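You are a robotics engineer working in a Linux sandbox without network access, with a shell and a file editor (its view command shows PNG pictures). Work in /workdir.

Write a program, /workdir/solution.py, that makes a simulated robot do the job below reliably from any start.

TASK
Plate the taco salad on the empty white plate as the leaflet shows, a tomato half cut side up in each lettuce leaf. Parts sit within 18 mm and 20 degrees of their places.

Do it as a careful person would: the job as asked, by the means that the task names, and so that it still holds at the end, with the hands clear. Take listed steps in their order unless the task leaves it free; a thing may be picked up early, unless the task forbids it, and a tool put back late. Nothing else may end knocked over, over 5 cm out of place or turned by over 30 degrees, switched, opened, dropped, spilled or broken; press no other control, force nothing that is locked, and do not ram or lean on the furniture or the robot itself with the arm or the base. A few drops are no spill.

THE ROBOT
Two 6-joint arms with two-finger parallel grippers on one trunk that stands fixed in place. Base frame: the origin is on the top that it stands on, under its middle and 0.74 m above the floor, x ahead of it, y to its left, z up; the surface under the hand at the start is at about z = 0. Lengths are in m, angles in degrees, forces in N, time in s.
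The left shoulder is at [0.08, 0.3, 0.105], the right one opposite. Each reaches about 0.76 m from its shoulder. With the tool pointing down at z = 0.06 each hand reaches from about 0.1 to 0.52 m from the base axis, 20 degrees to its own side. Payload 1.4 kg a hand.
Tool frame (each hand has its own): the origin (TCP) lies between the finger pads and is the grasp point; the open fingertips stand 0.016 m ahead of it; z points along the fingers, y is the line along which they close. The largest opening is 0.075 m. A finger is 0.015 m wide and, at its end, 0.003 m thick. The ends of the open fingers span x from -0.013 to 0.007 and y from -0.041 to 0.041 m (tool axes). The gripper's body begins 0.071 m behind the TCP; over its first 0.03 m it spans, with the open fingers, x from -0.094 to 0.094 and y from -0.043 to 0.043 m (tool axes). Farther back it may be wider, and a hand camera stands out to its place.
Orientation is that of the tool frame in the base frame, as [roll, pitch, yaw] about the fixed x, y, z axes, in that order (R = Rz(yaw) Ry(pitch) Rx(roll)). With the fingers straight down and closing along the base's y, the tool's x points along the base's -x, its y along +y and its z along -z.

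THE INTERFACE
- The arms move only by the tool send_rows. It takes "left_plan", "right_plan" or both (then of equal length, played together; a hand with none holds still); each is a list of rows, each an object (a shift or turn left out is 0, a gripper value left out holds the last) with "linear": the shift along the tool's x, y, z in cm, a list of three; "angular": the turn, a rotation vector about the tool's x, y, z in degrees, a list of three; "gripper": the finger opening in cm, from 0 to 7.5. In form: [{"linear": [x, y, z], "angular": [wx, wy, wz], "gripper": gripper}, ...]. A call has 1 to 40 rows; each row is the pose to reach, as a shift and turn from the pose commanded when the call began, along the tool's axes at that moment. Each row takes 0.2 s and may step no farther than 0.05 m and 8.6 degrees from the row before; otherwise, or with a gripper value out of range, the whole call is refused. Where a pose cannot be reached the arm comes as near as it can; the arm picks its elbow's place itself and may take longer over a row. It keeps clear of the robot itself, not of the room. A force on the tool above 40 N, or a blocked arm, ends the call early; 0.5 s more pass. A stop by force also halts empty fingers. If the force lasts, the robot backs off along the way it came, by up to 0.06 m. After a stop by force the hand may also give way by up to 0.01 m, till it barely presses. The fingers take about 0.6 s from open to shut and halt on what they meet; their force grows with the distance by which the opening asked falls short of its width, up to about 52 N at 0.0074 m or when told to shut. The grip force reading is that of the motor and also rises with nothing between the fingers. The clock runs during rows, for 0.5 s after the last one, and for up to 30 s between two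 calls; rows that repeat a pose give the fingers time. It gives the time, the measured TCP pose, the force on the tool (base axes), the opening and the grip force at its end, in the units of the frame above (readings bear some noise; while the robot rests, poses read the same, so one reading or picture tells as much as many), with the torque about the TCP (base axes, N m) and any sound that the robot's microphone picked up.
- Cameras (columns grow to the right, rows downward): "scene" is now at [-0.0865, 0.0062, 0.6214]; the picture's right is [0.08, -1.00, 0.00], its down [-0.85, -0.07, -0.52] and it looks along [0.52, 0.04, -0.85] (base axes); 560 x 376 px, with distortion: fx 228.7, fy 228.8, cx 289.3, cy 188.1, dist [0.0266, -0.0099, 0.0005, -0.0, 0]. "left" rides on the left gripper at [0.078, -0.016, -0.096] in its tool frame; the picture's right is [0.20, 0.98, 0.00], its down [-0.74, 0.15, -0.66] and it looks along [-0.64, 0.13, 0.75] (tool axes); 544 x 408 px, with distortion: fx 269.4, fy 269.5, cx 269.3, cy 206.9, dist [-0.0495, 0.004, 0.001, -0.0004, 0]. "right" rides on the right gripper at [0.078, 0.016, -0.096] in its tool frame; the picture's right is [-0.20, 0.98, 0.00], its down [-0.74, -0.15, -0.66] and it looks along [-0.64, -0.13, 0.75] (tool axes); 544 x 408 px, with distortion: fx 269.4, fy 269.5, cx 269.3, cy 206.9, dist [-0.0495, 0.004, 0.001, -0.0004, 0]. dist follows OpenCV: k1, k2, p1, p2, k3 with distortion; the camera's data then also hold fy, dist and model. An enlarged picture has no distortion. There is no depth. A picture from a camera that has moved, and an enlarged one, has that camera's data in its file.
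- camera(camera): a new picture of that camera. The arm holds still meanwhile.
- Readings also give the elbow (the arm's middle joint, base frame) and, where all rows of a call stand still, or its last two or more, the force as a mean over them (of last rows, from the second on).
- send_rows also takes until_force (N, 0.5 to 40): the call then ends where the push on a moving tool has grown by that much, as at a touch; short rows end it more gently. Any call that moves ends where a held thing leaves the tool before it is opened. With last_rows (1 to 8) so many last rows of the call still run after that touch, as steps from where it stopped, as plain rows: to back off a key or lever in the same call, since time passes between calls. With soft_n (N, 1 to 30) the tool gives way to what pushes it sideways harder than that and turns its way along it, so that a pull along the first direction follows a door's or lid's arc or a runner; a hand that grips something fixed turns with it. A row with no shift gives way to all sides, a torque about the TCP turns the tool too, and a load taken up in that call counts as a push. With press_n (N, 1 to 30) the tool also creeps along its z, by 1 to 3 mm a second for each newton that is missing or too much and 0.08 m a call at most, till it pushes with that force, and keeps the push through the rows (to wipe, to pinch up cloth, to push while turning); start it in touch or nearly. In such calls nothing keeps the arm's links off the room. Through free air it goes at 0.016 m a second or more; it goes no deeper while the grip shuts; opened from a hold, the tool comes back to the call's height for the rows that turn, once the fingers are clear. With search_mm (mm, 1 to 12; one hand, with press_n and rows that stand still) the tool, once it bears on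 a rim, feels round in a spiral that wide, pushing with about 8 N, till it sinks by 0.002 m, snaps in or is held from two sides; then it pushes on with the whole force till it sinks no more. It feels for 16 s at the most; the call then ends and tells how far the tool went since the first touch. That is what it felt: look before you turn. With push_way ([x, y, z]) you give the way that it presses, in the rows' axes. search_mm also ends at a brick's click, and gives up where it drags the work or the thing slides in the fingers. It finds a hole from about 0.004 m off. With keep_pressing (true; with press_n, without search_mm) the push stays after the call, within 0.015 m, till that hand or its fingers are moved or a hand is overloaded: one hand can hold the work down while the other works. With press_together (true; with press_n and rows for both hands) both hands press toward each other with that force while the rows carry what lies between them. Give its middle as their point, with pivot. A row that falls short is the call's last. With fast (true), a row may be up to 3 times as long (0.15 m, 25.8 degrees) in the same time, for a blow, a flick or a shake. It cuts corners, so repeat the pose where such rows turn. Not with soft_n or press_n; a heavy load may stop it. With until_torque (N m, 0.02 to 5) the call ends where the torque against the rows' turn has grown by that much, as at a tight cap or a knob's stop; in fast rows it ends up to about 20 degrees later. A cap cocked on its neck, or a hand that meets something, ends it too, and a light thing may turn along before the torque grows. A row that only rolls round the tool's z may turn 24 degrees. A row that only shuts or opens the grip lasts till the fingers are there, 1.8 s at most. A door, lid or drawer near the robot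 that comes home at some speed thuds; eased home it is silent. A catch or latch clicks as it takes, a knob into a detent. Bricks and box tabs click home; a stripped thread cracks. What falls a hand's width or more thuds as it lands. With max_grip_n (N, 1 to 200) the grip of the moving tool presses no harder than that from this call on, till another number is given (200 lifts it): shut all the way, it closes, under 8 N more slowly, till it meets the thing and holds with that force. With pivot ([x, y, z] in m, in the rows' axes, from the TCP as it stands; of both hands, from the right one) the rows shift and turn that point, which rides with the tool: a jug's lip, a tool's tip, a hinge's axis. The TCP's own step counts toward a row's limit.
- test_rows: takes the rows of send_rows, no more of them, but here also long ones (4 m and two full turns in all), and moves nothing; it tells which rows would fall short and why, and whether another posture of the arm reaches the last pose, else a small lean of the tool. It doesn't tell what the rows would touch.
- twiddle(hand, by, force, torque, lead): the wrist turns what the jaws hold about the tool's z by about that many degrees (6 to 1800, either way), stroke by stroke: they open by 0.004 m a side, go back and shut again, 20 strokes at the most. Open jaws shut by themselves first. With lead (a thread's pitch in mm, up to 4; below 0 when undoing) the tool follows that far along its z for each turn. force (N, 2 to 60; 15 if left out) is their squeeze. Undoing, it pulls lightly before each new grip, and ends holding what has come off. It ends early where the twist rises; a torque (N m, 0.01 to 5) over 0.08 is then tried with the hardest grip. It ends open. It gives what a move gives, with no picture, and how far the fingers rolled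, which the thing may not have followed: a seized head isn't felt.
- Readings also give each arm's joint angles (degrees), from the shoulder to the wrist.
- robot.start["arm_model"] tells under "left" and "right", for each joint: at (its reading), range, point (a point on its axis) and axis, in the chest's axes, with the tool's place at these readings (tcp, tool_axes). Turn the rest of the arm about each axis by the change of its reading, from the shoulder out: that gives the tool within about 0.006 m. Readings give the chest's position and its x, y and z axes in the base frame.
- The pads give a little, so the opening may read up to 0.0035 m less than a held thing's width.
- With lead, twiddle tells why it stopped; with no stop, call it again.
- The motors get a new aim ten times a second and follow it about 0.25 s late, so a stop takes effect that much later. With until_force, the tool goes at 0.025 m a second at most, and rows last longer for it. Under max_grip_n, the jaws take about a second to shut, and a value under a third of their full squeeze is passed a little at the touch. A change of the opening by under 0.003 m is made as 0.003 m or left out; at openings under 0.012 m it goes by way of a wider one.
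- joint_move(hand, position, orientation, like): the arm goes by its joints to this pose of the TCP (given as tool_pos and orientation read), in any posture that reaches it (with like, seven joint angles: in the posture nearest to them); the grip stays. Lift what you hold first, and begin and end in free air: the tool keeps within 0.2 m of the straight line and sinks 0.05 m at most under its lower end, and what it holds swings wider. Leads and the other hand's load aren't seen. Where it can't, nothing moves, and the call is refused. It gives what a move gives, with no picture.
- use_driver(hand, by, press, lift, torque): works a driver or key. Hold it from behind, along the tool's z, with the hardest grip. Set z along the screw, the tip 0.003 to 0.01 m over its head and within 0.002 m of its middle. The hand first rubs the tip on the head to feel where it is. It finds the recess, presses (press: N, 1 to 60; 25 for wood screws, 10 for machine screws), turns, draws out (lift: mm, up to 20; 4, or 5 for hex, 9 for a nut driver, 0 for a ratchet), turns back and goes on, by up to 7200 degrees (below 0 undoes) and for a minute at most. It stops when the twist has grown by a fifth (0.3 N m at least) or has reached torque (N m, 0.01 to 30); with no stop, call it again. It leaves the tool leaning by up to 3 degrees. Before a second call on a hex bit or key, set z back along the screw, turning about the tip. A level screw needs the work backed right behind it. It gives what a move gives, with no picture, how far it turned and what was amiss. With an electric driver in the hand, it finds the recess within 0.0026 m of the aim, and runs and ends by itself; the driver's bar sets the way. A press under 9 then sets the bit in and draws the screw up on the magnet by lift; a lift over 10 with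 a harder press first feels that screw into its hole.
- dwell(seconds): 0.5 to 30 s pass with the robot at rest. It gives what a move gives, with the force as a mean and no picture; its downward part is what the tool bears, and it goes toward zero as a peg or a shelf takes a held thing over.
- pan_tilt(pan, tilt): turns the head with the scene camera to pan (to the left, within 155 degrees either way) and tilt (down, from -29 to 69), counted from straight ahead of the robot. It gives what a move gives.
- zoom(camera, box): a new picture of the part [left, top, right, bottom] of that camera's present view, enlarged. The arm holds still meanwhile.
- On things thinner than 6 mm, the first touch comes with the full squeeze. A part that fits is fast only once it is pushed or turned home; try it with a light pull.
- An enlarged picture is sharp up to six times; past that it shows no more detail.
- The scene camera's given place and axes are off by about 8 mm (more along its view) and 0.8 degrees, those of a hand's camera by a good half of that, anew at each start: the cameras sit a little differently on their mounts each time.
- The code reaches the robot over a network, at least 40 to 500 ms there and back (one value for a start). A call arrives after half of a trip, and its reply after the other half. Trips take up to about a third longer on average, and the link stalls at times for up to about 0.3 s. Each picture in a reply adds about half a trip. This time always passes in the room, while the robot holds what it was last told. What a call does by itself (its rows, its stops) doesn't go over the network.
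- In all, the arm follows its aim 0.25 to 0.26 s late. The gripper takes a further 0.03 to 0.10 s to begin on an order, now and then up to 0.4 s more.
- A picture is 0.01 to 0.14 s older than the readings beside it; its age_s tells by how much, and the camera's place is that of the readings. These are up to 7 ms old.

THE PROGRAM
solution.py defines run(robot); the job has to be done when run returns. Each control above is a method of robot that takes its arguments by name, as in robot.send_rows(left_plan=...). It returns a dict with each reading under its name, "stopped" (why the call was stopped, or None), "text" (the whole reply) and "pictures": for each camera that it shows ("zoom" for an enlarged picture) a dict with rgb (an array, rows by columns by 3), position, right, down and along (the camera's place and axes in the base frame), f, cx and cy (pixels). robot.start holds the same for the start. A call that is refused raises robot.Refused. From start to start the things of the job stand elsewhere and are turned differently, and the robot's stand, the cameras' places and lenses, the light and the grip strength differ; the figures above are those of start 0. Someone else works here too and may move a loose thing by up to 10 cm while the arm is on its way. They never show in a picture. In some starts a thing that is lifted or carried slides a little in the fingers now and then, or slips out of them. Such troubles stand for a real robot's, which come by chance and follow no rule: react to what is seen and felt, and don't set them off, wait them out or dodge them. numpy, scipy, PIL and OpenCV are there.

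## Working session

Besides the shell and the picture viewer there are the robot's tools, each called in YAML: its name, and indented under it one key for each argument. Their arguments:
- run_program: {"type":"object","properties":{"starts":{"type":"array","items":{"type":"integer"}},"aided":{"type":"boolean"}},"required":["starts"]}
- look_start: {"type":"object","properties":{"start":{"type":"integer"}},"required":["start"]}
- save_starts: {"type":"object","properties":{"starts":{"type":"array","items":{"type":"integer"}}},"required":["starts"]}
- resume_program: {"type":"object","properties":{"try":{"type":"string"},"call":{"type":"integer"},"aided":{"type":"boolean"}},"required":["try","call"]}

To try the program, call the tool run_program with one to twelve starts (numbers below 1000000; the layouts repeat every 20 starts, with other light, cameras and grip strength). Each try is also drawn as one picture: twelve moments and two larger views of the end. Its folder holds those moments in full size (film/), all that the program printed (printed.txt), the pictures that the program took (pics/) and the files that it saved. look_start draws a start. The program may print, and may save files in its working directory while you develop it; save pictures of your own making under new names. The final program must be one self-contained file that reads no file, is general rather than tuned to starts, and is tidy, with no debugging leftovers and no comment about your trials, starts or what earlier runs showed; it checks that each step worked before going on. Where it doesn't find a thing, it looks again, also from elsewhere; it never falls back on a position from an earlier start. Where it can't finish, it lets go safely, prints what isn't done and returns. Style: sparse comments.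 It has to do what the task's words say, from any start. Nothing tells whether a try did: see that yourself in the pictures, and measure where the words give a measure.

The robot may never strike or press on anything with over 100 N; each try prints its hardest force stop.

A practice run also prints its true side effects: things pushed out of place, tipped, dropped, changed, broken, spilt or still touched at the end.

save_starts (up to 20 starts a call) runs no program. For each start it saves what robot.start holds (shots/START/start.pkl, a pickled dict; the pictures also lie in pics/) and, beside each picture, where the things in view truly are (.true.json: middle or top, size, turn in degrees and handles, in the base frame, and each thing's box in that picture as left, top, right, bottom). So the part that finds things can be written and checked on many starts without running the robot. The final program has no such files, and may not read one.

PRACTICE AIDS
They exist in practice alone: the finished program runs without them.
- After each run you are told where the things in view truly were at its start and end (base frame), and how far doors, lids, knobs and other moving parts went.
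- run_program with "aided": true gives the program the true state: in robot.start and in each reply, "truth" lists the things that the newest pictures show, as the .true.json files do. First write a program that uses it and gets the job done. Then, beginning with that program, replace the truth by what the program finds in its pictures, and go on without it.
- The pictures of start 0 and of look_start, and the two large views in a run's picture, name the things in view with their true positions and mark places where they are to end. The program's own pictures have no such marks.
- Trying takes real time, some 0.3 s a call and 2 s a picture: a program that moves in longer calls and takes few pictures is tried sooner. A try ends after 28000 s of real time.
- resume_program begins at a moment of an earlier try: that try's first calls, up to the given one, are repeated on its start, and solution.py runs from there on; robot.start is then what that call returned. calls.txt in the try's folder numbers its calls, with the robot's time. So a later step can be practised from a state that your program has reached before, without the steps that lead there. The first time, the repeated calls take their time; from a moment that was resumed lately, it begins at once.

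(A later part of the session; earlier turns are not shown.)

```bash
cd /workdir; sed -n 20,118p src/g_main.py
```

```text
        self.tries = {place: 0 for step in STEPS for place in step}
        self.passed = set()

    def park(self):
        """Swings the arms aside, out of the head's sight and out of each other's way."""
        for arm in self.arms:
            for _ in range(3):
                if not arm.parked:
                    arm.parked = arm.move(*self.planner.way(arm, arm.folded(arm.outward * 110 * DEG, 0.28)), grip=0.075)
                if not arm.parked:
                    front = arm.folded(-arm.outward * 0.7, 0.25)
                    arm.move(shifted(arm.tool, 0.3 * (front - arm.tool)[:3, 3] * [1, 1, 0]), speed=0.08)
            if not arm.parked:
                raise Trouble(f'the {arm.side} arm is blocked')

    def find_setting(self):
        """Finds the plate and the leaflet."""
        table = self.table
        for pan, tilt in ((8, 54), (-20, 50), (35, 50), (8, 40)):
            self.robot.pan_tilt(pan=pan, tilt=tilt)
            view = self.head.look()
            table.plate = find_rim(view)[0]
            table.leaflet = None if table.plate is None else find_leaflet(view, table.plate)
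            if table.leaflet is not None:
                self.head.white = plate_colour(view, table.plate)
                return
        raise Trouble('the plate or the leaflet was not found')

    def view_plate(self, arm):
        """Views of the plate from the hand and from the head, taken while the plate stood still."""
        table = self.table
        for _ in range(4):
            x, y, _ = table.plate - arm.chain.base
            shots = []
            for roll, back, height in ((-1.2, 0.07, 0.1), (0.0, 0.08, 0.11), (1.2, 0.07, 0.1), (0.3, 0.075, 0.075)):
                yaw = np.arctan2(y, x) + roll * arm.outward
                tool = pose(rot_z(yaw) @ DOWN, table.plate - back * heading(yaw) + height * UP)
                arm.move(*(self.planner.way(arm, tool) if arm.parked else [tool]))
                shots.append((arm.look(), arm.read))
            self.park()
            moved = table.follow_plate(self.head.look())
            overview = self.head.zoom(ring(0.17, 0.02) + table.plate)
            if max(moved, table.follow_plate(overview)) < 0.008:
                arm.white = np.mean([plate_colour(view, table.plate) for view, _ in shots], 0)
                return arm, shots, overview
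        raise Trouble('the plate does not stand still')

    def prepare(self):
        table = self.table
        self.park()
        self.find_setting()
        calibrate(self.head, [self.view_plate(arm) for arm in self.arms])
        table.follow_plate(self.head.look())
        found = find_leaflet(self.head.view, table.plate)
        table.leaflet = table.leaflet if found is None else found
        table.facing = table_direction(self.head.view, yaw_of(table.leaflet))
        log('facing', table.facing / DEG, round(yaw_of(table.leaflet) / DEG, 1), 'plate', table.plate * 1e3)  #D

    def search_by_hand(self, kind):
        """Looks over the table from the hands, for a part that the head doesn't see."""
        table, planner = self.table, self.planner
        for arm in self.arms:
            side = arm.outward
            to_plate = arm.chain.azimuth(pose(DOWN, table.plate))
            for azimuth, out in ((to_plate, 0.42), (to_plate, 0.2), (-1.2 * side, 0.2), (-0.3 * side, 0.25),
                                 (-0.2 * side, 0.42), (0.3 * side, 0.4), (0.4 * side, 0.2), (1.1 * side, 0.2)):
                tool = arm.leaned(pose(rot_z(azimuth) @ DOWN, arm.chain.base + out * heading(azimuth) + 0.13 * UP))
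                room = min(planner.hand_room(tool[None], 0.075, None, tool)[0], planner.wall_room(tool))
                if kind in table.missing() and room > 0.02:
                    arm.move(*planner.way(arm, tool))
                    table.detect([Matcher(arm.look(), tool[:3, 3] * [1, 1, 0])])
            self.park()

    def target(self, place):
        """The pose that the leaflet shows for this place; a tomato's is the middle of the leaf that lies there."""
        kind, bearing = place
        angle = (bearing or 0) * DEG
        out = 0 if bearing is None else CIRCLE
        T = self.table.layout @ pose(rot_z(angle + FACING.get(kind, 0)), out * heading(angle))
        leaf = self.occupant(('leaf', bearing), 1.5) if kind == 'tomato' else None
        if leaf:
            return resting(kind, pose(T[:3, :3], leaf.T[:3, 3]), FLOOR + LEAF_FLOOR)
        return resting(kind, T, FLOOR)

    def fault(self, part, place):
        """How far the part is from this place, as a share of what is allowed."""
        target = self.target(place)
        turn = wrap(yaw_of(part.T) - yaw_of(target), PERIOD[part.kind]) if part.kind in PERIOD else 0.0
        return max(gap(part.T, target) / 0.018, abs(turn) / (20 * DEG), tilt_of(part.T) / (32 * DEG))

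    def occupant(self, place, leeway=None):
        leeway = leeway or (0.82 if place in self.passed or self.tries[place] > 1.9 else 0.62)
        return next((part for part in self.table.parts
                     if part.kind == place[0] and self.fault(part, place) < leeway), None)

    def open_places(self):
        """The places still to be filled in the first step that has any."""
        self.passed |= {place for place in self.tries if self.occupant(place)}
        for step in STEPS:
```

```bash
cd /workdir; cat src/e_table.py
```

```text
# --------------------------------------------------------------- the table

STOCK = {'bowl': 1, 'salsa': 1, 'sour cream': 1, 'leaf': 3, 'lime': 2, 'tomato': 3}
SEEDS = {'bowl': ('green', 300, 0.04), 'salsa': ('ripe', 350, 0.03), 'sour cream': ('blue', 100, 0.027),
         'leaf': ('leafy', 700, 0.018), 'lime': ('leafy', 300, 0.016), 'tomato': ('scarlet', 130, 0.015)}
TIPPING = {'bowl': 0.08, 'salsa': 0.08, 'sour cream': 0.08, 'leaf': 0.12, 'lime': 0.15, 'tomato': 0.4}
TILES = [[(0, 1), (0, -1), (-0.7, -1), (-0.7, 1), (-1, 0)], [(0, -2), (0, 2), (-1, -2), (-1, 2), (1, -1.5), (1, 1.5)]]
LEAF_FLOOR = 0.003
# A part that has slipped from the fingers may lie this high, on top of another.
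PERCHES = (0.0, 0.018, 0.034)


class Part:
    def __init__(self, kind, T, doubt=0.0, perch=0.0):
        self.kind, self.T, self.doubt, self.perch, self.stops = kind, T, doubt, perch, 0
        self.seen, self.verdict = None, (0.0, 0.0)  #D

    @property
    def points(self):
        return apply(self.T, SHAPES[self.kind])

    def surroundings(self, margin):
        return np.vstack([self.points + step for step in ring(margin, 0, count=4)])


def tipping_cost(kind, tilt):
    usual = tilt / TIPPING[kind]
    if kind == 'tomato':
        return np.interp(tilt / DEG, (0, 58, 75, 160, 175), (0, 0.02, 0.25, 0.25, 0.06))
    return 0.008 * np.minimum(usual, 4) + (0 if kind == 'lime' else 0.05 * np.maximum(usual - 4, 0) ** 2)


def mirrored(T, eye):
    """The other pose of a tomato half that has the same outline: its cut face turned toward the eye, or away."""
    face = apply(T, 0.008 * UP)
    sight = (face - eye) / np.linalg.norm(face - eye)
    axis = T[:3, 2] - 2 * (T[:3, 2] @ sight) * sight
    other = pose(rot(swing(axis)), face - 0.008 * axis)
    rise = Part('tomato', other).points[:, 2].min() - Part('tomato', T).points[:, 2].min()
    return shifted(other, -rise * sight / sight[2])


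def holds(leaf, T):
    return leaf.kind == 'leaf' and np.linalg.norm(apply(inv(leaf.T), T[:3, 3])[:2] / (0.036, 0.018)) < 1


def resting(kind, T, level):
    """The poses T, raised or lowered till the part stands on this level."""
    return shifted(T, np.multiply.outer(level - apply(T, SHAPES[kind])[..., 2].min(-1), UP))


class Table:
    """What is known of the things on the table."""

    def __init__(self, head):
        self.head, self.parts, self.disproved, self.fallen = head, [], [], set()
        self.plate = self.leaflet = self.facing = None

    @property
    def layout(self):
        return pose(rot_z(self.facing), self.plate)

    def on_plate(self, T):
        return gap(T, pose(p=self.plate)) < 0.135

    def missing(self):
        return [kind for kind, count in STOCK.items() if sum(part.kind == kind for part in self.parts) < count]

    def ground(self, matcher, kind, T):
        """The height of what a part stands on, and how unsure that is."""
        if self.on_plate(T):
            return FLOOR + LEAF_FLOOR * (kind == 'tomato' and any(holds(part, T) for part in self.parts)), 0.002
        if kind in ('bowl', 'salsa', 'sour cream'):
            return 0.004, 0.004
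        around = apply(T, SHAPES[kind] * [1.3, 1.3, 0]) * [1, 1, 0]
        pale = (matcher.at('white', pose(), around) > 0).sum()
        wood = (matcher.at('wood', pose(), around) > 0).sum()
        return (BOARD if pale > 2 * wood else 0.0), (0.002 if min(pale, wood) < 0.1 * (pale + wood) else 0.004)

    def level(self, matcher, kind, T, perch):
        level, unsure = (perch, 0.007) if perch else self.ground(matcher, kind, T)
        return level, np.hypot(unsure, matcher.view.height_doubt)

    def fit(self, matcher, kind, T, reach, lean=np.eye(3), perch=0.0):
        """The pose of a standing part near T, and the verdict on it. It has this lean unless another fits far better."""
        eye = matcher.view.T[:3, 3]
        matcher.hide([part for part in self.parts if not holds(part, T) and not holds(Part(kind, T), part.T)
                      and 0.03 < gap(part.T, T) < 0.16
                      and np.linalg.norm(part.T[:3, 3] - eye) < np.linalg.norm(T[:3, 3] - eye)])
        start = T

        def cost(poses):
            rise = apply(poses, SHAPES[kind][::3])[..., 2].min(1) - level
            astray = np.linalg.norm(poses[:, :2, 3] - start[:2, 3], axis=1) / (2 * reach)
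            return (matcher.misfit(kind, poses) + 0.02 * (rise / unsure) ** 2 + 0.01 * astray ** 2
                    + tipping_cost(kind, tilt_of(poses)))

        tip = TIPPING[kind]
        level, unsure = self.level(matcher, kind, T, perch)
        if reach > 0.008:
            grid = shifted(T, np.mgrid[-7:8, -7:8, :1].reshape(3, -1).T * reach / 3)
            T = grid[(cost(grid) - 0.4 * matcher.in_sight(kind, grid)).argmin()]
        T = search(cost, T, [0.005, 0.005, 0.002, tip, tip, 0.2], 12)
        if kind == 'bowl':
            turned = T @ pose(rot_z(np.arange(48) * 7.5 * DEG))
            T = turned[cost(turned).argmin()]
        level, unsure = self.level(matcher, kind, T, perch)
        guesses = [T, mirrored(T, eye)] if kind == 'tomato' and tilt_of(T) > 0.4 else [T]
        fits = np.array([search(cost, guess, [0.002, 0.002, 0.002, tip / 2, tip / 2, 0.05], 10) for guess in guesses])
        tipped = fits[cost(fits).argmin()]
        plain = pose(lean @ rot_z(yaw_of(tipped)), tipped[:3, 3])
        plain = search(cost, resting(kind, plain, level), [0.003, 0.003, 0.002, 0, 0, 0.08], 9)
        costs = cost(np.array([plain, tipped]))
        self.gain = costs[0] - costs[1], tilt_of(tipped)  #D
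        T = plain if costs[0] < costs[1] + (0.11 if kind == 'leaf' else 0.07) else tipped
        return T, matcher.verdict(kind, T)

    def track(self, matcher, part, reach, close=False):
        """Finds a known part again near where it was. Tells whether it is there; None if the view doesn't show."""
        matcher.hide([])
        if matcher.in_sight(part.kind, part.T) < 0.3:
            return None
        keep_lean = close and part.kind != 'tomato'
        T, verdict = self.fit(matcher, part.kind, part.T, reach, rot(swing(part.T[:3, 2]) * keep_lean), part.perch)
        for perch in PERCHES if close and part.kind in self.fallen else ():
            guess = shifted(levelled(T), matcher.view.lift(T[:3, 3], perch - part.perch))
            other, misfit = self.fit(matcher, part.kind, guess, reach, perch=perch)
            log('  perch', perch, round(misfit, 2), 'against', part.perch, round(verdict, 2))  #D
            if misfit < min(verdict - 0.05 - 3 * (perch - part.perch), 0.7):
                T, verdict, part.perch = other, misfit, perch
        share, expected = matcher.in_sight(part.kind, T), matcher.in_sight(part.kind, part.T)
        part.verdict = verdict, share  #D
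        if verdict < 1 and (share > 0.75 or share > 0.45 and (close or gap(T, part.T) > 0.008)):
            part.T = T
            return True
        gone = expected > 0.3 and matcher.verdict(part.kind, part.T) > 1.6 and (verdict > 1.3 or share < 0.12)
        return False if gone else None

    def possible(self, spot):
        ahead, aside, _ = apply(inv(self.leaflet), spot)
        return (ahead < 0 or abs(aside) > 0.26) and 0.06 < np.linalg.norm(spot[:2]) < 0.9 and spot[0] > -0.05

    def detect(self, matchers):
        """Adds the missing parts that show in these views, keeping the best matches of each kind."""
        for kind in self.missing():
            known, tried, cut_off = len(self.parts), set(), []
            room = STOCK[kind] - sum(part.kind == kind for part in self.parts)
            for matcher in matchers * 2 if kind in ('leaf', 'lime', 'tomato') else matchers:
                for spots in self.unexplained(matcher, kind):
                    if (matcher, *spots[1]) not in tried:
                        tried.add((matcher, *spots[1]))
                        for perch in PERCHES if kind in self.fallen else PERCHES[:1]:
                            cut_off += self.try_at(matcher, kind, spots + matcher.view.lift(spots, perch), perch)
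            for part in cut_off:
                if not self.twin(part):
                    spot = part.T[:3, 3]
                    self.try_at(Matcher(self.head.zoom(part.surroundings(0.06)), spot), kind, spot[None], part.perch)
            self.parts[known:] = sorted(self.parts[known:], key=lambda part: part.doubt)[:room]

    def twin(self, part):
        """The known part that lies where this one would."""
        return next((other for other in self.parts
                     if gap(other.T, part.T) < 0.02 and (part.kind, other.kind) != ('tomato', 'leaf')), None)

    def unexplained(self, matcher, kind):
        """For each patch of this kind's colour that no known part covers, its middle and its thickest spot."""
        name, least, height = SEEDS[kind]
        mask = filled(grown(matcher.masks[name], 0.001 * matcher.scale))
        for part in self.parts:
            if part.kind != 'leaf' or kind != 'tomato':
                mask &= ~grown(matcher.view.cover(part.points), 0.003 * matcher.scale)
        for blob in blobs(mask, least * 1e-6 * matcher.scale ** 2):
            thickest = np.unravel_index(depth_inside(blob).argmax(), blob.shape)[::-1]
            spots = matcher.view.on_level([np.argwhere(blob).mean(0)[::-1], thickest], height)
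            if self.possible(spots[0]):
                yield spots

    def try_at(self, matcher, kind, spots, perch):
        """Adds a part that fits near these spots; one that the picture's edge cuts off is given back instead."""
        turns = rot_z(np.arange(24) * 15 * DEG)
        if kind == 'tomato':
            turns = np.concatenate([turns[::2] @ rot([tip, 0, 0]) for tip in (0.0, 0.45, 0.9, 3.0)])
        offsets = np.vstack([ring(radius, 0, count=8) for radius in (0.001, 0.006, 0.013, 0.025)])
        if kind == 'bowl':
            spots = spots - 0.007 * UP
        poses = pose(turns[:, None, None], spots[:, None] + offsets).reshape(-1, 4, 4)
        poses = resting(kind, poses, perch or 0.005)
        matcher.hide([])
        scores = matcher.misfit(kind, poses)
        if scores.min() > 0.85:
            return []
        T, verdict = self.fit(matcher, kind, poses[scores.argmin()], 0.005, perch=perch)
        log('  try', kind, T[:3, 3] * 1e3, round(scores.min(), 2), round(verdict, 2), round(matcher.in_sight(kind, T), 2), level=2)  #D
        refuted = sum(old.kind == kind and old.perch == perch and gap(old.T, T) < 0.02 for old in self.disproved)
        part = Part(kind, T, verdict + 0.4 * refuted + 0.12 * bool(perch), perch)
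        if (np.abs(matcher.view.project(part.points) / matcher.view.size - 0.5) > 0.5).any():
            return [part] if verdict < 1 else []
        twin = self.twin(part)
        around = ring(np.abs(SHAPES[kind]).max() + 0.012, 0) + T[:3, 3] * [1, 1, 0]
        ground = np.fmax(*(matcher.at(name, pose(), around) for name in ('wood', 'white')))
        if verdict < 0.9 and matcher.in_sight(kind, T) > 0.3 and (self.on_plate(T) or (ground > 0).mean() > 0.2):
            part.verdict = verdict, 1  #D
            if twin is None:
                self.parts.append(part)
            elif twin.kind == kind and part.doubt < twin.doubt:
                twin.T, twin.doubt, twin.perch = T, part.doubt, perch
        return []

    def follow_plate(self, view):
        """Takes the plate's place from this view, and with it that of what lies on it. Gives how far it has moved."""
        plate = find_rim(view)[0]
        if plate is None:
            return 0.0
        moved = np.linalg.norm(plate - self.plate)
        for part in self.parts:
            if moved > 0.006 and self.on_plate(part.T):
                part.T = shifted(part.T, plate - self.plate)
        self.plate = plate
        return moved

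    def survey(self):
        """Looks at all parts from the head, and searches the table for those that aren't where they were."""
        self.follow_plate(self.head.look())
        waiting = sorted(self.parts, key=lambda part: part.T[0, 3])
        centres, matchers = [self.plate], []
        while centres:
            centre = centres.pop()
            near = [part for part in waiting if gap(part.T, pose(p=centre)) < 0.2]
            points = [part.surroundings(0.03) for part in near]
            view = self.head.zoom(np.vstack(points + [ring(0.165, 0.02) + centre] * (centre is self.plate)))
            if centre is self.plate:
                self.follow_plate(view)
            matcher = Matcher(view, centre)
            for part in near:
                waiting.remove(part)
                if self.track(matcher, part, 0.005) is False:
                    log('  lost', part.kind, part.T[:3, 3] * 1e3, part.verdict)  #D
                    self.parts.remove(part)
            matchers.append(matcher)
            centres = [part.T[:3, 3] for part in waiting[:1]]
        known = list(self.parts)
        for tiles in TILES:
            if self.missing() or any(part.doubt > 0.75 for part in self.parts[len(known):]):
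                centres = [apply(self.layout, np.array([0.03 + 0.24 * x, 0.27 * y, 0.02])) for x, y in tiles]
                matchers += [Matcher(self.head.zoom(ring(0.2, 0) + centre), centre) for centre in centres]
                self.parts = list(known)
                self.detect(matchers)
```

```bash
cd /workdir; cat src/c_vision.py src/d_calib.py
```

```text
# ------------------------------------------------------------------ shapes

def lime_skin(along, arc):
    x, turn = (v.ravel() for v in np.meshgrid(along, arc))
    radius = 0.0245 * np.sqrt(1 - (x / 0.029) ** 2)
    normals = np.stack([x * 0.64, radius * np.cos(turn), radius * np.sin(turn)], 1)
    return np.stack([x, normals[:, 1] - 0.012, normals[:, 2] - 0.012], 1), normals / 0.024


def lime_flesh():
    side = np.array([[x, -0.012, z] for x in np.linspace(-0.016, 0.016, 5) for z in (-0.009, -0.002, 0.004)])
    ends = np.array([[x, y, z] for x in (-0.021, 0.021) for y, z in ((-0.009, -0.009), (-0.009, 0), (0, -0.009))])
    normals = [[0, -1, 0]] * len(side) + [[0, 0, -1]] * len(side) + (np.sign(ends) * [1, 0, 0]).tolist()
    return np.vstack([side, side[:, [0, 2, 1]], ends]), np.array(normals)


def patch(z, *radii):
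    points = np.vstack([ring(radius, z, count=12) for radius in radii])
    return points, np.tile(UP, (len(points), 1))


def tomato_red():
    face, up = patch(0.008, 0.0135)
    skin = np.vstack([ring(np.cos(t), -np.sin(t), count=8) for t in (0.3, 0.7, 1.1)])
    return np.vstack([face, 0.008 * UP + 0.0135 * skin]), np.vstack([up, skin])


RIM = ring(0.0548 + 0.0042 * np.cos(np.arange(80) * np.pi / 5), 0.0265, count=80)
POT = np.vstack([ring(0.0225, 0.015, count=24), ring(0.0215, -0.015, count=24)])
POT_LIPS = ring(0.0221, 0.015, count=32), ring(0.0194, 0.0148, count=32)
SHAPES = {
    'bowl': np.vstack([RIM, ring(0.047, 0.0), ring(0.032, -0.027)]),
    'leaf': np.vstack([ring(0.0424, 0.0103, 0.0231, 40), ring(0.037, -0.002, 0.0205, 24), ring(0.022, -0.0105, 0.012, 12)]),
    'tomato': np.vstack([ring(0.0153, 0.008, count=32)] + [ring(0.0146 * np.cos(t), 0.008 - 0.0164 * np.sin(t), count=20)
                                                            for t in (0.3, 0.6, 0.9, 1.2, 1.5)]),
    'sour cream': POT,
    'salsa': POT,
    'lime': np.vstack([lime_skin(np.linspace(-0.021, 0.021, 11), np.linspace(0, np.pi / 2, 8))[0],
                       [[-0.021, -0.012, -0.012], [0.021, -0.012, -0.012]]]),
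}
OUTLINES = {'leaf': 'leafy', 'lime': 'leafy', 'tomato': 'ripe'}
BLEED = 0.00035
LIPS = {'salsa': ('dark', 'ripe'), 'sour cream': ('blue', 'blue')}
MARKS = {
    'leaf': [('leafy', patch(0.002, 0.006, 0.015))],
    'lime': [('skin', lime_skin(np.linspace(-0.017, 0.017, 5), np.linspace(0.2, 1.37, 5))), ('flesh', lime_flesh())],
    'tomato': [('core', patch(0.008, 0.0015)), ('red', tomato_red())],
    'salsa': [('black', patch(0.015, 0.0212)), ('ripe', patch(0.012, 0.006, 0.014))],
    'sour cream': [('blue', patch(0.015, 0.0212)), ('white', patch(0.012, 0.006, 0.014))],
}
LIMITS = {'bowl': 0.48, 'leaf': 0.28, 'lime': 0.2, 'tomato': 0.4, 'salsa': 0.36, 'sour cream': 0.28}


# ------------------------------------------------------------------ vision

WAYS = ring(1, 0, count=28)[:, :2].astype(np.float32)
RANDOM = np.random.default_rng(0)


def grown(mask, by):
    size = 2 * max(int(round(by)), 0) + 1
    return cv2.dilate(mask.astype(np.uint8), cv2.getStructuringElement(cv2.MORPH_ELLIPSE, (size, size))) > 0


def shrunk(mask, by):
    return ~grown(~mask, by)


def filled(mask):
    mask = mask.astype(np.uint8)
    contours = cv2.findContours(mask, cv2.RETR_EXTERNAL, cv2.CHAIN_APPROX_SIMPLE)[0]
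    return cv2.drawContours(mask, contours, -1, 1, -1) > 0


def blobs(mask, least=1):
    count, labels, stats, _ = cv2.connectedComponentsWithStats(mask.astype(np.uint8))
    return [labels == i for i in range(1, count) if stats[i, cv2.CC_STAT_AREA] >= least]


def touching(mask, seeds):
    labels = cv2.connectedComponents(mask.astype(np.uint8))[1]
    return np.isin(labels, labels[seeds & mask])


def depth_inside(mask):
    return cv2.distanceTransform(mask.astype(np.uint8), cv2.DIST_L2, cv2.DIST_MASK_PRECISE)


def blurred(field, sigma):
    return cv2.GaussianBlur(field.astype(np.float32), (0, 0), max(sigma, 0.5))


def sample(field, pixels):
    flat = pixels.reshape(-1, pixels.shape[-2], 2).astype(np.float32)
    return cv2.remap(field, flat, None, cv2.INTER_LINEAR, borderValue=np.nan).reshape(pixels.shape[:-1])


def colours(view, scale):
    """Masks of the colours that tell the things apart; scale is in pixels a metre."""
    balanced = blurred(view.rgb, 0.0003 * scale) / view.white.astype(np.float32)
    hue, sat, value = cv2.split(cv2.cvtColor(balanced, cv2.COLOR_RGB2HSV))
    hue = np.where(hue > 320, hue - 360, hue)
    green = (hue > np.where(sat > 0.55, 47, 57)) & (hue < 150) & (value > 0.1) & ~view.blocked
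    green &= sat > np.interp(value, (0.1, 0.2, 0.3, 0.6), (0.75, 0.45, 0.38, 0.17))
    red = (hue < 24) & (sat > 0.55) & (value > 0.2) & ~view.blocked
    pink = (hue < 19) & (sat > 0.24) & (value > 0.2) & ~view.blocked
    glare = (np.abs(hue) < 14) & (sat > 0.09) & (sat < 0.55) & (value > 0.9) & ~view.blocked
    ripe = filled(touching(red | pink | glare, red | glare & pink))
    pale = blurred(balanced[..., 2] / (balanced[..., 0] + 0.01), 0.0007 * scale)
    skin = green & (sat > 0.7) & (hue > 72)
    return {
        'green': green,
        'leafy': filled(green | grown(touching(ripe, grown(green, 0.003 * scale)), 0.0015 * scale)),
        'skin': skin,
        'flesh': green & ~skin,
        'red': red | glare,
        'ripe': ripe,
        'scarlet': red & (hue > 10.5) & (sat > 0.7),
        'core': shrunk(ripe, 0.001 * scale) & (pale > np.percentile(pale[red] if red.any() else 1, 25) + 0.08),
        'blue': (hue > 190) & (hue < 250) & (sat > 0.25) & (value > 0.08),
        'dark': (balanced[..., 1] < 0.18) | ripe,
        'black': ~red & (value < 0.3),
        'meat': blurred(balanced[..., 1], 0.001 * scale) < 0.25,
        'white': (sat < 0.24) & (value > 0.3),
        'wood': (hue > 26) & (hue < 50) & (sat > 0.4),
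    }


def search(cost, T, spread, rounds=18, count=160):
    """The cheapest pose near T, by drawing poses ever closer round the best ones."""
    mean, cover, spread = np.zeros(6), np.eye(6), np.array(spread)
    for _ in range(rounds):
        drawn = RANDOM.multivariate_normal(mean, cover, count, method='cholesky')
        best = drawn[np.argsort(cost(nudged(T, drawn * spread)))[:count // 8]]
        cover = 0.35 * cover + 0.65 * (best - mean).T @ (best - mean) / len(best) + 1e-8 * np.eye(6)
        mean = best.mean(0)
    return nudged(T, mean * spread)


class Matcher:
    """Tells how badly poses of a part fit a view: 0 is a perfect fit, 1 is none."""

    def __init__(self, view, near):
        self.view, self.lenient = view, False
        self.scale = view.focal[0] / max((near - view.T[:3, 3]) @ view.T[:3, 2], 0.05)
        self.masks = colours(view, self.scale)
        red, green, blue = cv2.split(np.log(blurred(view.rgb, 0.0004 * self.scale) + 4))
        self.whole = {'tan': red - blue, 'light': red + green}
        self.hide([])

    def hide(self, parts):
        """Leaves out what these parts cover."""
        self.hidden, self.fields = self.view.blocked.copy(), {}
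        for part in parts:
            self.hidden |= grown(self.view.cover(part.points), 0.001 * self.scale)

    def field(self, name):
        """The distance into a mask in metres; not a number where the view is blocked."""
        if name not in self.whole:
            mask = self.masks[name]
            signed = np.where(mask, depth_inside(mask) - 0.5, 0.5 - depth_inside(~mask)) / self.scale
            self.whole[name] = np.clip(signed, -1, 1)
        if name not in self.fields:
            self.fields[name] = np.where(self.hidden, np.nan, self.whole[name]).astype(np.float32)
        return self.fields[name]

    def at(self, name, T, points):
        return sample(self.field(name), self.view.project(apply(T, points)))

    def eye(self, T):
        return (inv(T) @ self.view.T[:, 3])[:, :3]

    def mean(self, costs, weights=1.0):
        seen = np.isfinite(costs) * weights
        unseen = 0.3 + (0 if self.lenient else (weights - seen).sum(1))
        return ((np.nan_to_num(costs) * seen).sum(1) + 0.25 * unseen) / (seen.sum(1) + unseen)

    def in_sight(self, kind, T):
        """The share of the part that this view would show."""
        return np.isfinite(self.at('light', T, SHAPES[kind])).mean(-1)

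    def verdict(self, kind, T):
        """The misfit of what can be seen, in units of the most that a true match has."""
        self.lenient = True
        misfit = self.misfit(kind, T[None])[0]
        self.lenient = False
        return misfit / LIMITS[kind]

    def misfit(self, kind, T):
        if kind == 'bowl':
            return self.bowl_misfit(T)
        off, weights = self.lip_offsets(kind, T) if kind in LIPS else self.outline_offsets(kind, T)
        total = self.mean(np.tanh(np.hypot(off, 0.0003) / 0.003) - 0.1, weights)
        for name, (points, normals) in MARKS[kind]:
            rays = self.eye(T)[:, None] - points
            facing = np.clip(3 * (rays * normals).sum(2) / np.linalg.norm(rays, axis=2) - 0.3, 0, 1)
            total += 0.25 * self.mean(0.5 - 0.5 * np.tanh(self.at(name, T, points) / 0.0007 + 0.5), facing)
        return total

    def outline_offsets(self, kind, T):
        pixels = self.view.project(apply(T, SHAPES[kind])).astype(np.float32)
        corners = np.take_along_axis(pixels, (pixels @ WAYS.T).argmax(1)[..., None], 1)
        sides = np.roll(corners, 1, 1) - corners
        lengths = np.tile(np.linalg.norm(sides, axis=2), 3) + 1e-6
        outline = np.hstack([corners + share * sides for share in (0.1, 0.5, 0.9)])
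        return sample(self.field(OUTLINES[kind]), outline) - BLEED, lengths / lengths.mean(1, keepdims=True)

    def lip_offsets(self, kind, T):
        """A pot's lip shows its outer edge on the far side and its inner edge on the near side."""
        outer, inner = (self.at(name, T, points) for name, points in zip(LIPS[kind], POT_LIPS))
        towards = self.eye(T)[:, :2] / np.linalg.norm(self.eye(T)[:, :2], axis=1, keepdims=True)
        return np.where(towards @ POT_LIPS[0][:, :2].T > 0.007, inner, outer), 1.0

    def bowl_misfit(self, T):
        eye = self.eye(T)[:, None]

        def open_to_view(points):
            crossing = points + (eye - points) * (0.0265 - points[:, 2:]) / (eye[..., 2:] - points[:, 2:])
            return np.clip((0.052 - np.linalg.norm(crossing[..., :2], axis=2)) / 0.004, 0, 1)

        filling = np.vstack([ring(radius, 0.003, count=24) for radius in (0.024, 0.034, 0.041)])
        lettuce = filling[:48][filling[:48, 0] > 0.004] + 0.009 * UP
        meat = filling[filling[:, 0] < -0.008] + 0.002 * UP
        inside = lambda name, points: 0.5 + 0.5 * np.tanh(self.at(name, T, points) / 0.002)
        total = 0.3 * self.mean(np.abs(open_to_view(lettuce) - inside('green', lettuce)))
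        total += 0.3 * self.mean(np.abs(open_to_view(meat) - inside('meat', meat)))
        total += 0.3 * self.mean(np.maximum(inside('meat', RIM), inside('green', RIM)))
        if self.lenient:
            total += 0.4 * np.maximum(self.mean(1 - inside('meat', meat), open_to_view(meat)) - 0.4, 0)
            shown = self.mean(open_to_view(filling) * np.maximum(inside('meat', filling), inside('green', filling)))
            self.shown = shown  #D
            total += 3 * np.maximum(0.2 - shown, 0)
        pixels = self.view.project(apply(T, RIM))
        along = np.roll(pixels, -1, 1) - np.roll(pixels, 1, 1)
        across = along[..., ::-1] * [-1, 1] * self.scale / (np.linalg.norm(along, axis=2, keepdims=True) + 1e-9)
        beside = lambda name, by: sample(self.field(name), pixels + across * by)
        step = sum(beside('tan', -by) - beside('tan', by) for by in (0.0015, 0.004))
        ridge = 2 * beside('light', 0) - beside('light', 0.0025) - beside('light', -0.0025)
        rays = eye - RIM
        skyline = np.clip(2.5 - (rays[..., :2] * RIM[:, :2]).sum(2) / (0.011 * rays[..., 2]), 0, 1)
        total += 0.3 * self.mean(0.5 - 0.5 * np.tanh(step / 0.6), skyline)
        return total + 0.3 * self.mean(0.5 - 0.5 * np.tanh(ridge / 0.6))


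# ------------------------------------------------ plate, leaflet, calibration

FLOOR, BOARD = 0.006, 0.007
PLATE_RIM = ring(0.146, 0.0225, count=144)
SHEET = np.array([[0.0, 0.21, 0.003], [0.0, -0.21, 0.003], [0.146, -0.21, 0.266], [0.146, 0.21, 0.266]])
FINGERTIPS = np.array([[0.004, -0.0397, 0.016], [0.004, 0.0397, 0.016]])


def best_on_grid(score, centre, steps, counts):
    axes = [c + s * np.arange(-n, n + 1) for c, s, n in zip(centre, steps, counts)]
    grid = np.stack(np.meshgrid(*axes), -1).reshape(-1, len(axes))
    scores = np.concatenate([score(part) for part in np.array_split(grid, len(grid) // 4000 + 1)])
    return grid[scores.argmax()], scores.max()


def woodiness(view):
    """High on wood, low on china; not a number on food and on the robot's dark parts."""
    red, green, blue = cv2.split(cv2.GaussianBlur(view.rgb.astype(np.float32), (0, 0), 0.8))
    other = (np.maximum(red, blue) < 45) | (green > 1.1 * red) | (red > 2.2 * green)
    return np.where(grown(other, 2) | view.blocked, np.nan, (red - blue) / (red + blue + 10))


def rim_edges(view, T, plate, reach):
    """Points of the plate's rim, with where they show in the picture and the edge's normal there."""
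    points = (PLATE_RIM + plate)[(PLATE_RIM + plate - T[:3, 3]) @ T[:3, 2] > 0.04]
    pixels = view.project(points, T)
    along = view.project(points + np.cross(UP, points - plate) * 0.01, T) - pixels
    normals = along[:, ::-1] * [-1, 1] / (np.linalg.norm(along, axis=1, keepdims=True) + 1e-9)
    steps = np.arange(-reach - 1.25, reach + 1.3, 0.25)
    profile = sample(woodiness(view), pixels[:, None] + steps[:, None] * normals[:, None])
    rise = np.nan_to_num(profile[:, 10:] - profile[:, :-10])
    found = rise.max(1) > 0.12
    return points[found] - plate, (pixels + steps[rise.argmax(1) + 5, None] * normals)[found], normals[found]


def rim_misfit(view, T, plate, edges):
    points, pixels, normals = edges
    return ((view.project(points + plate, T) - pixels) * normals).sum(1)


def find_rim(view):
    """The plate's middle on the table and the edges of its rim. The camera may be nearer or farther than given."""
    field = woodiness(view)

    def score(spots):
        inner, outer = (sample(field, view.project(np.c_[spots, np.zeros(len(spots))][:, None]
                                                   + ring(r, 0.0225, count=36))) for r in (0.137, 0.156))
        return np.nan_to_num(np.clip(outer - inner, -0.2, 0.2)).mean(1)

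    xy, strength = best_on_grid(score, (0.36, 0.0), (0.006, 0.006), (48, 64))
    if strength < 0.08:
        return None, None
    spot, eye = np.r_[xy, 0], view.T[:3, 3] - PLATE_RIM.mean(0)
    for reach in np.array([0.015, 0.007, 0.004]) * view.focal[0] / np.linalg.norm(spot - eye):
        edges = rim_edges(view, view.T, spot, reach)
        spot = least_squares(lambda p: np.r_[rim_misfit(view, view.T, p, edges), p[2] / 0.02], spot, loss='soft_l1').x
    return (eye + (spot - eye) * eye[2] / (eye - spot)[2], edges) if len(edges[0]) > 50 else (None, None)


def find_leaflet(view, plate):
    """The pose of the middle of the leaflet's foot, with x away from the reader, or None."""
    blue = np.log(cv2.GaussianBlur(view.rgb[..., 2].astype(np.float32), (0, 0), 0.8) + 5)
    sides = np.roll(SHEET, -1, 0) - SHEET
    outline = (SHEET + np.linspace(0.05, 0.95, 12)[:, None, None] * sides).reshape(-1, 3)
    inward = np.tile(np.roll(sides / np.linalg.norm(sides, axis=1, keepdims=True), -1, 0), (12, 1))

    def contrast(rows, band):
        turn = rot_z(rows[:, 2])
        T = pose(turn, plate) @ pose(rot(np.outer(rows[:, 3], [0, 1, 0])), rows[:, :3] * [1, 1, 0])
        inner, outer = (sample(blue, view.project(apply(T, outline + side * band * inward))) for side in (1, -1))
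        return np.nan_to_num(np.tanh((inner - outer) / 0.35)).mean(1)

    best, _ = best_on_grid(lambda rows: contrast(rows, 0.01),
                           (0.2, 0, 0, 0), (0.012, 0.015, 4 * DEG, 0), (11, 11, 18, 0))
    for step in (0.004, 0.002, 0.001):
        best, strength = best_on_grid(lambda rows: contrast(rows, 0.003 + step), best,
                                      step * np.array([1, 1, 4, 5]), (5, 4, 4, 3))
    return pose(rot_z(best[2]), plate) @ pose(p=best[:3] * [1, 1, 0]) if strength > 0.45 else None


def table_direction(view, near):
    """The direction square to the table's long edges, close to this one."""
    wood = colours(view, 300)['wood']
    edge = view.on_level(np.argwhere(wood & ~shrunk(wood, 1))[:, ::-1], 0)
    angles = near + np.arange(-7, 7.1, 0.25) * DEG
    counts = np.array([[np.histogram(edge @ way, np.arange(-1 + phase, 1 + phase - 0.003, 0.006))[0]
                        for phase in (0, 0.002, 0.004)] for way in heading(angles)])
    return angles[(counts ** 3).sum((1, 2)).argmax()]


def fingertips(view, T):
    """Where the tips of the open fingers show against the plate, given the camera's pose in the tool frame."""
    grey = cv2.GaussianBlur(view.rgb.max(2).astype(np.float32), (0, 0), 0.7)
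    tips = np.full((2, 2), np.nan)
    for tip, (u, v) in zip(tips, view.project(FINGERTIPS, T).astype(int)):
        window = grey[v - 35:v + 50, u - 35:u + 35]
        dark = window < (np.percentile(window, 3) + np.median(window)) / 2 - 0.1 * np.median(window)
        fingers = [blob for blob in blobs(dark, 60) if blob[-1].any() and not blob[0].any()]
        if fingers:
            rows, columns = np.nonzero(max(fingers, key=np.sum))
            tip[:] = columns[rows <= rows.min() + 2].mean() + u - 35, rows.min() - 0.5 + v - 35
    return tips


def match_rim(view, plate, tcp, spread, reaches):
    """The plate's rim in a hand's picture, and the shift and turn of the hand that explain it."""
    def moved(x):
        return nudged(pose(p=tcp), x) @ pose(p=-tcp) @ view.T

    x, spread = np.zeros(6), np.repeat(spread, 3)
    for reach in reaches:
        edges = rim_edges(view, moved(x), plate, reach)
        x = least_squares(lambda x: np.r_[rim_misfit(view, moved(x), plate, edges) / 3, x / spread / 3], x,
                          loss='cauchy', f_scale=max(reach / 15, 0.25), x_scale=spread, ftol=1e-3).x
    return edges, x


def plate_colour(view, plate):
    inside = view.cover(ring(0.1, FLOOR) + plate)
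    bright = view.rgb.max(2) > 0.7 * np.percentile(view.rgb.max(2)[inside], 80)
    return np.median(view.rgb[inside & bright], 0)


def calibrate(head, rounds):
    """Fits the joints' offsets and the cameras' seats to the plate's rim and the fingertips.

    A round is an arm, its views of the plate with the poses read, and a view from the head."""
    data = []
    for arm, shots, overview in rounds:
        plate, rim = find_rim(overview)
        tips = np.nanmedian([fingertips(view, inv(read) @ view.given) for view, read in shots], 0)
        edges = [match_rim(view, plate, read[:3, 3], (0.02, 0.15), (45, 30, 20, 10, 5, 3))[0] for view, read in shots]
        data.append((plate, tips, rim, edges))
    per_arm = np.repeat([0.1, 0.035, 0.004, 0.007], [2, 6, 3, 3])
    spread = np.r_[0.005, 0.005, 0.012, [0.01] * 3, np.tile(per_arm, len(rounds))]

    def misfit(x):
        result = [x / spread]
        for (arm, shots, overview), (plate, tips, rim, edges), y in zip(rounds, data, x[6:].reshape(-1, 14)):
            plate, seat = plate + [y[0], y[1], 0], nudged(arm.mount, y[8:]) @ inv(arm.mount)
            T = head.view.given @ nudged(np.eye(4), x[:6]) @ inv(head.view.given) @ overview.given
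            result.append(rim_misfit(overview, T, plate, rim) * 60 / overview.focal[0])
            for (view, read), seen in zip(shots, edges):
                T = arm.true_pose(read, y[2:8]) @ seat @ inv(read) @ view.given
                result.append(rim_misfit(view, T, plate, seen) * 0.1)
            result.append(np.nan_to_num(view.project(FINGERTIPS, seat @ inv(read) @ view.given) - tips).ravel())
        return np.concatenate(result)

    fit = least_squares(misfit, np.zeros(len(spread)), x_scale=spread, loss='soft_l1', ftol=1e-4)
    head.seat = nudged(np.eye(4), fit.x[:6])
    for (arm, _, _), y in zip(rounds, fit.x[6:].reshape(-1, 14)):
        arm.offsets, arm.seat = y[2:8], nudged(arm.mount, y[8:]) @ inv(arm.mount)
    log('calibration', fit.x[:6] * 1e3, [(np.degrees(y[2:8]), y[8:11] * 1e3) for y in fit.x[6:].reshape(-1, 14)], fit.cost)  #D
```

```bash
cd /workdir; ls runs | tail -30; cat dev/spy.py; grep -h "  miss.*then" runs/07*/log.txt runs/06*/log.txt 2>/dev/null | tail -80
```

```text
064_start10
064_start12
064_start2
064_start34
064_start7
065_start12
066_start10
067_start12
068_start10
069_start2
069_start40
069_start43
069_start44
069_start45
069_start46
069_start48
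069_start49
070_start44
070_start46
070_start51
070_start53
070_start54
070_start55
070_start56
070_start57
070_start58
070_start59
071_start53
072_start54
073_start54


import pickle, time, atexit
VIEWS = []
import builtins
LOGF = open('log.txt', 'w')


def print(*a):
    builtins.print(*a, file=LOGF, flush=True)
    if not str(a[0]).startswith((' ', 'SURVEY', 'options', 'calibration', 'facing')) or str(a[0]).startswith(('  STOP', '  SOUND')):
        builtins.print(*a)


def score(things, facing):
    plate = np.array([t for t in things if t['name'] == 'serving plate'][0]['centre'])
    out = []
    for step in STEPS:
        for kind, b in step:
            a = facing + (b or 0) * DEG
            spot = plate + (b is not None) * CIRCLE * heading(np.array(a))
            c = [t for t in things if KIND.get(t['name']) == kind]
            if not c:
                out.append(kind[:3] + '?')
                continue
            t = min(c, key=lambda t: np.linalg.norm((t['centre'] - spot)[:2]))
            turn = wrap(t['yaw'] - (a + FACING[kind]) / DEG, 180 if kind == 'leaf' else 360) if kind in FACING else None
            out.append(f"{kind[:3]}{np.linalg.norm((t['centre'] - spot)[:2]) * 1e3:.0f}" + (f"/{turn:.0f}" if turn is not None else '') + (f"t{t['tilt']}" if t.get('tilt', 0) > 3 else ''))
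    return ' '.join(out)


def keep_view(label, view, part, before, arm):
    VIEWS.append(dict(label=label, view=dict(view.__dict__), kind=part.kind, T=part.T, before=before, tool=arm.tool, width=arm.width, side=arm.side, truth=TRUE['things'], n=TRUE['robot'].n))


np.set_printoptions(linewidth=200, suppress=True, precision=1, legacy='1.25')
VERB = 1
TRUE = {'things': [], 'robot': None, 'calls': []}
KIND = {'filled tortilla bowl': 'bowl', 'salsa pot': 'salsa', 'sour cream pot': 'sour cream', 'lettuce leaf': 'leaf', 'vine tomato half': 'tomato', 'lime wedge': 'lime'}


def log(*a, level=1):
    if level <= VERB:
        print(*[np.round(x, 2) if isinstance(x, tuple) and x and isinstance(x[0], float) and 0 else ('(%.2f %.2f)' % x if isinstance(x, tuple) and x and isinstance(x[0], (float, np.floating)) else x) for x in a])


class Spy:
    def __init__(self, robot):
        self.r, self.start, self.Refused = robot, robot.start, robot.Refused
        self.n = 0
        TRUE['robot'] = self

    def __getattr__(self, name):
        def call(**k):
            reply = getattr(self.r, name)(**k)
            self.n += 1
            if reply.get('truth') and reply.get('pictures'):
                TRUE['things'] = reply['truth']
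            if reply.get('stopped'):
                print('  STOP', self.n, reply['stopped'])
            for line in reply['text'].split('\n'):
                if 'sound' in line or 'heard' in line:
                    print('  SOUND', self.n, line)
            TRUE['calls'].append((name, k, {a: b for a, b in reply.items() if a != 'text'}))
            return reply
        return call


def truth_of(part):
    near = [t for t in TRUE['things'] if KIND.get(t['name']) == part.kind]
    if not near:
        return ''
    t = min(near, key=lambda t: np.linalg.norm(np.array(t['centre']) - part.T[:3, 3]))
    return f"| err {(part.T[:3, 3] - t['centre']) * 1e3} yaw {wrap(yaw_of(part.T) / DEG - t['yaw'], 180):.0f} ttilt {t['tilt']} z {t['centre'][2]}"


def report(cook):
    t = cook.table
    out = []
    for place in cook.tries:
        p = cook.occupant(place, 2)
        if p:
            out.append(f"{place[0][:3]}{cook.fault(p, place)*10:.0f}/{p.verdict[0]*10:.0f}")
    TRUE.setdefault('parts', []).append((TRUE['robot'].n, t.plate, [(p.kind, p.T) for p in t.parts]))
    worst = max(t.parts, key=lambda p: p.verdict[0])
    print('SURVEY', TRUE['robot'].n, len(t.parts), t.missing() or '', 'worst', worst.kind, round(worst.verdict[0], 2), ' '.join(out))


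def final(cook):
    atexit.unregister(final)
    pickle.dump(VIEWS, open('views.pkl', 'wb'))
    pickle.dump((dict(TRUE['robot'].start), TRUE['calls'], TRUE.get('parts'), cook.head.seat, cook.head.white, cook.table.leaflet, cook.table.facing, [(a.offsets, a.seat, a.white) for a in cook.arms]), open('calls.pkl', 'wb'))
    print('FINAL tries', {k: round(v, 1) for k, v in cook.tries.items() if v > 1.3}, 'cpu', round(time.process_time()))
    if TRUE['things'] and cook.table.facing is not None:
        cook.head.look()
        print('SCORE', score(TRUE['things'], round(cook.table.facing / (15 * DEG)) * 15 * DEG))


def slant(tool):
    return round(np.degrees(np.arccos(min(1, -tool[2, 2]))))
  miss [-1.   1.6  1.6] [-0.8  3.2  7.4] then [0.8 1.4 6.8]
  miss [-2.5  2.  -1.1] [-0.7  0.9  2.6] then [-0.6  0.6  1.5]
  miss [0.7 0.1 0.5] [1.4 1.3 2.5] then [1.5 0.9 1.7]
  miss [-0.7 -0.3 -0.2] [0.6 0.2 3.8] then [-0.2  0.1 -0.5]
  miss [-0.3 -0.5  2.4] [-0.8  0.1  3.2] then [-0.3  0.8  2.5]
  miss [-0.9  0.4 -0.6] [1.3 0.2 2.5] then [-2.  -0.6 -4. ]
  miss [-1.1 -1.3 -1. ] [1.3 1.3 4.3] then [1.5 1.  2.6]
  miss [1.7 0.4 1. ] [ 0.4 -0.4  3. ] then [0.2 0.3 2.1]
  miss [-0.6 -0.2  0.8] [-0.4  0.8  3.1] then [ 0.1  1.1 -0.3]
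  miss [ 0.5 -0.4  0.4] [-1.9  2.1  2.5] then [-1.7  2.   1.5]
  miss [ 0.2 -0.4  1.4] [-1.2  0.1  2.7] then [-0.8  0.3  2.5]
  miss [1.2 1.7 9.9] [22.8 10.7 19.2] then [-0.5 -4.9 -3.8]
  miss [-3.  -0.5 -0.2] [-0.7  0.3  5.1] then [-0.3  0.3  4.7]
  miss [-3.1 -0.3  2.4] [ 7.9 -6.8  8.5] then [10.4 -0.6  7.4]
  miss [-3.  -1.1  1. ] [ 1.  -1.2  5.9] then [ 1.9 -0.3  5.3]
  miss [-0.4  2.9 -0.8] [0.6 0.3 2.9] then [ 1.9 -0.4  2.5]
  miss [ 0.9  2.7 -4.3] [0.7 0.  2.6] then [-0.6  1.1 -1.8]
  miss [-7.7 -0.2 -5.7] [ 3.5 -0.5  4.3] then [ 4.5 -0.5  4.1]
  miss [ 0.2  2.2 -3. ] [1.5 0.6 3. ] then [1.9 0.2 2.3]
  miss [-7.2 -0.7 -6.6] [ 2.9 -0.7  3.9] then [4.4 0.6 3.3]
  miss [7.7 1.2 0.8] [3.3 0.8 0. ] then [-0.7 -0.6 -0.2]
  miss [ 3.5 -0.4 -7.6] [2.3 0.1 3.4] then [1.9 0.4 2.5]
  miss [ 2.2  6.4 -0.3] [4.1 0.7 0.8] then [ 0.6 -1.3 -0.1]
  miss [10.   3.4 -5. ] [3.7 2.2 1.2] then [1.8 0.1 1.1]
  miss [ 0.5 -0.5  2. ] [ 1.  -2.   5.3] then [ 0.8 -2.5  4.1]
  miss [-1.1  1.6  0.7] [ 2.6 -0.6  1.1] then [-0.8  0.3 -2.2]
  miss [ 9.3  3.7 -1.4] [3.9 0.5 1. ] then [ 0.9 -0.6  0.7]
  miss [10.1  4.6 -1.8] [ 3.6 -0.5  3.8] then [ 3.2 -0.4  3.5]
  miss [1.5 0.7 0.6] [-0.4 -0.1  2.9] then [1.7 0.8 1.8]
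  miss [-4.6 -2.5 -3.8] [2.  1.  2.8] then [3.1 2.3 2.5]
  miss [ 0.6 -0.1  2.1] [0.8 1.6 2.6] then [2.2 1.5 1.8]
  miss [-0.  -0.2 -2.8] [ 0.3 -0.7  3.4] then [ 0.2 -0.  -0.6]
  miss [-1.7  0.1  2. ] [ 2.5 -0.8  0.3] then [ 1.  -0.4 -1.5]
  miss [-0.4 -0.9 -0.3] [2.2 1.9 3.5] then [1.4 1.1 1.9]
  miss [ 2.2 -0.3  1. ] [ 2.3 -1.7  2.5] then [ 1.1 -2.4  0.5]
  miss [0.2 0.4 2.3] [-0.5  0.8  3.8] then [-0.5  0.8  3.6]
  miss [ 6.2 -0.5  1.2] [3.1 1.3 5.2] then [2.5 0.7 4.2]
  miss [-0.4 -1.6 -2.5] [-1.1 -0.7  2.8] then [-0.5 -0.8  2.1]
  miss [-1.2 -0.8 -2.3] [0.5 0.2 2.9] then [ 0.9 -0.2  0.5]
  miss [-0.5 -1.3 -3.8] [ 0.4 -0.1  4. ] then [ 0.   0.7 -0.1]
  miss [ 3.1  1.5 -0.6] [-1.5  2.5  3.2] then [-0.8  0.2 -0.4]
  miss [-0.3  0.4 -1.7] [0.5 0.  2.9] then [-0.1 -0.1  0.3]
  miss [ 0.4 -0.2  0.3] [0.1 0.  3.7] then [-0.1  0.4  3.5]
  miss [-1.7 -0.9  0.2] [ 0.9 -1.1  2.6] then [-0.2 -0.2 -2.4]
  miss [ 1.8 -0.2 -4.9] [2.2 1.2 4.5] then [3.2 0.6 3. ]
  miss [-0.6 -0.4  0.9] [ 1.3 -0.4  2.5] then [ 0.3 -0.1 -1.1]
  miss [ 1.8 -0.3 -0. ] [1.5 0.1 2.9] then [ 1.  -0.4  2.5]
  miss [-0.8  0.7  0.6] [ 1.1 -1.   3.2] then [-0.1  0.9 -0.6]
  miss [0.7 1.6 3.2] [-0.  -2.  -2.7] then [-0.2 -0.9 -1.8]
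  miss [-4.4  2.8 -4.4] [2.5 0.5 0.5] then [ 1.6 -0.5  0.3]
  miss [-0.7 -0.2 -4. ] [-0.2  0.5  2.9] then [0.6 0.2 1.2]
  miss [ 3.2  2.2 -1.3] [-2.4 -0.   3.8] then [-1.9 -0.4  2.8]
  miss [0.1 0.9 1.6] [1.4 1.9 5.2] then [1.8 1.5 4.9]
  miss [-0.2 -1.1 -3.5] [0.4 0.4 2.8] then [0.1 0.4 0.2]
  miss [ 2.6  1.3 -1.7] [-3.  -0.4  4.8] then [-2.5 -0.4  4.1]
  miss [0.1 0.3 1.8] [0.2 0.9 4.4] then [0.7 0.6 0.9]
  miss [0.3 0.4 0.9] [-2.4 -0.5  3.5] then [-1.4 -0.2  2. ]
  miss [-0.9 -0.5 -0.2] [ 0.  -0.7  2.6] then [0.1 0.4 1.5]
  miss [ 0.  -0.1  2.9] [-0.1 -0.5  9.2] then [-0.1  0.7  5.6]
  miss [ -4.7   0.4 -10.5] [-0.4  0.7  5.2] then [-1.3  1.3  0.1]
  miss [0.8 1.3 3.1] [-0.3  0.1  2.8] then [0.2 0.2 1.6]
  miss [-0.8 -0.   1.5] [ 0.5 -0.9  3.9] then [-0.6 -0.   2.5]
  miss [-1.2 -0.4 -3.3] [0.1 0.8 3.4] then [0.2 0.6 1. ]
  miss [0.2 0.9 0.9] [-1.3  1.5  3.4] then [-0.   0.5  0. ]
  miss [ 1.1 -0.7  3.1] [ 0.  -2.7  5.7] then [-0.1 -2.2  5.2]
  miss [-0.2 -1.6 -3.5] [1.4 0.6 3.9] then [ 0.2  0.3 -1.2]
  miss [ 0.6 -0.9  0.6] [0.5 0.2 2.9] then [ 0.5 -0.1  2. ]
  miss [-0.3 -1.3 -1.2] [0.6 0.2 4.4] then [1.6 1.  1.5]
  miss [-1.3 -0.3 -2.2] [ 0.2 -0.2  3.1] then [0.8 1.  0.6]
  miss [ 0.1 -0.4  1.4] [0.  0.5 2.9] then [0.6 1.8 1.4]
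  miss [ 0.1 -0.7  0.9] [-3.   0.7  3.8] then [-3.1  0.7  2.7]
  miss [-0.7  0.3  1.5] [ 0.4 -0.4  4.2] then [-0.2  0.1  3.1]
  miss [-0.2 -0.   1.5] [-0.   0.7  3.1] then [0.3 0.8 2.8]
  miss [-3.  -2.2  0.8] [-1.6 -0.4  3.4] then [-1.5 -0.5  3.1]
  miss [ 0.1 -0.1  1.6] [ 0.3 -1.6  3.9] then [ 0.3 -1.1  2.2]
  miss [0.1 0.4 3.4] [0.3 0.2 2.8] then [ 0.1 -0.7  0.2]
  miss [-1.3 -1.9 -4.1] [0.9 0.5 5.4] then [ 0.3 -0.2  0.1]
  miss [ 0.6 -0.8 -0.5] [0.6 0.8 2.7] then [ 0.9  1.7 -0.5]
  miss [ 0.4 -0.2 -3.4] [0.2 0.9 3.6] then [-0.  -0.8  1.9]
  miss [-0.3  1.   2. ] [-0.2  0.2  2.7] then [0.2 0.3 2.1]
```

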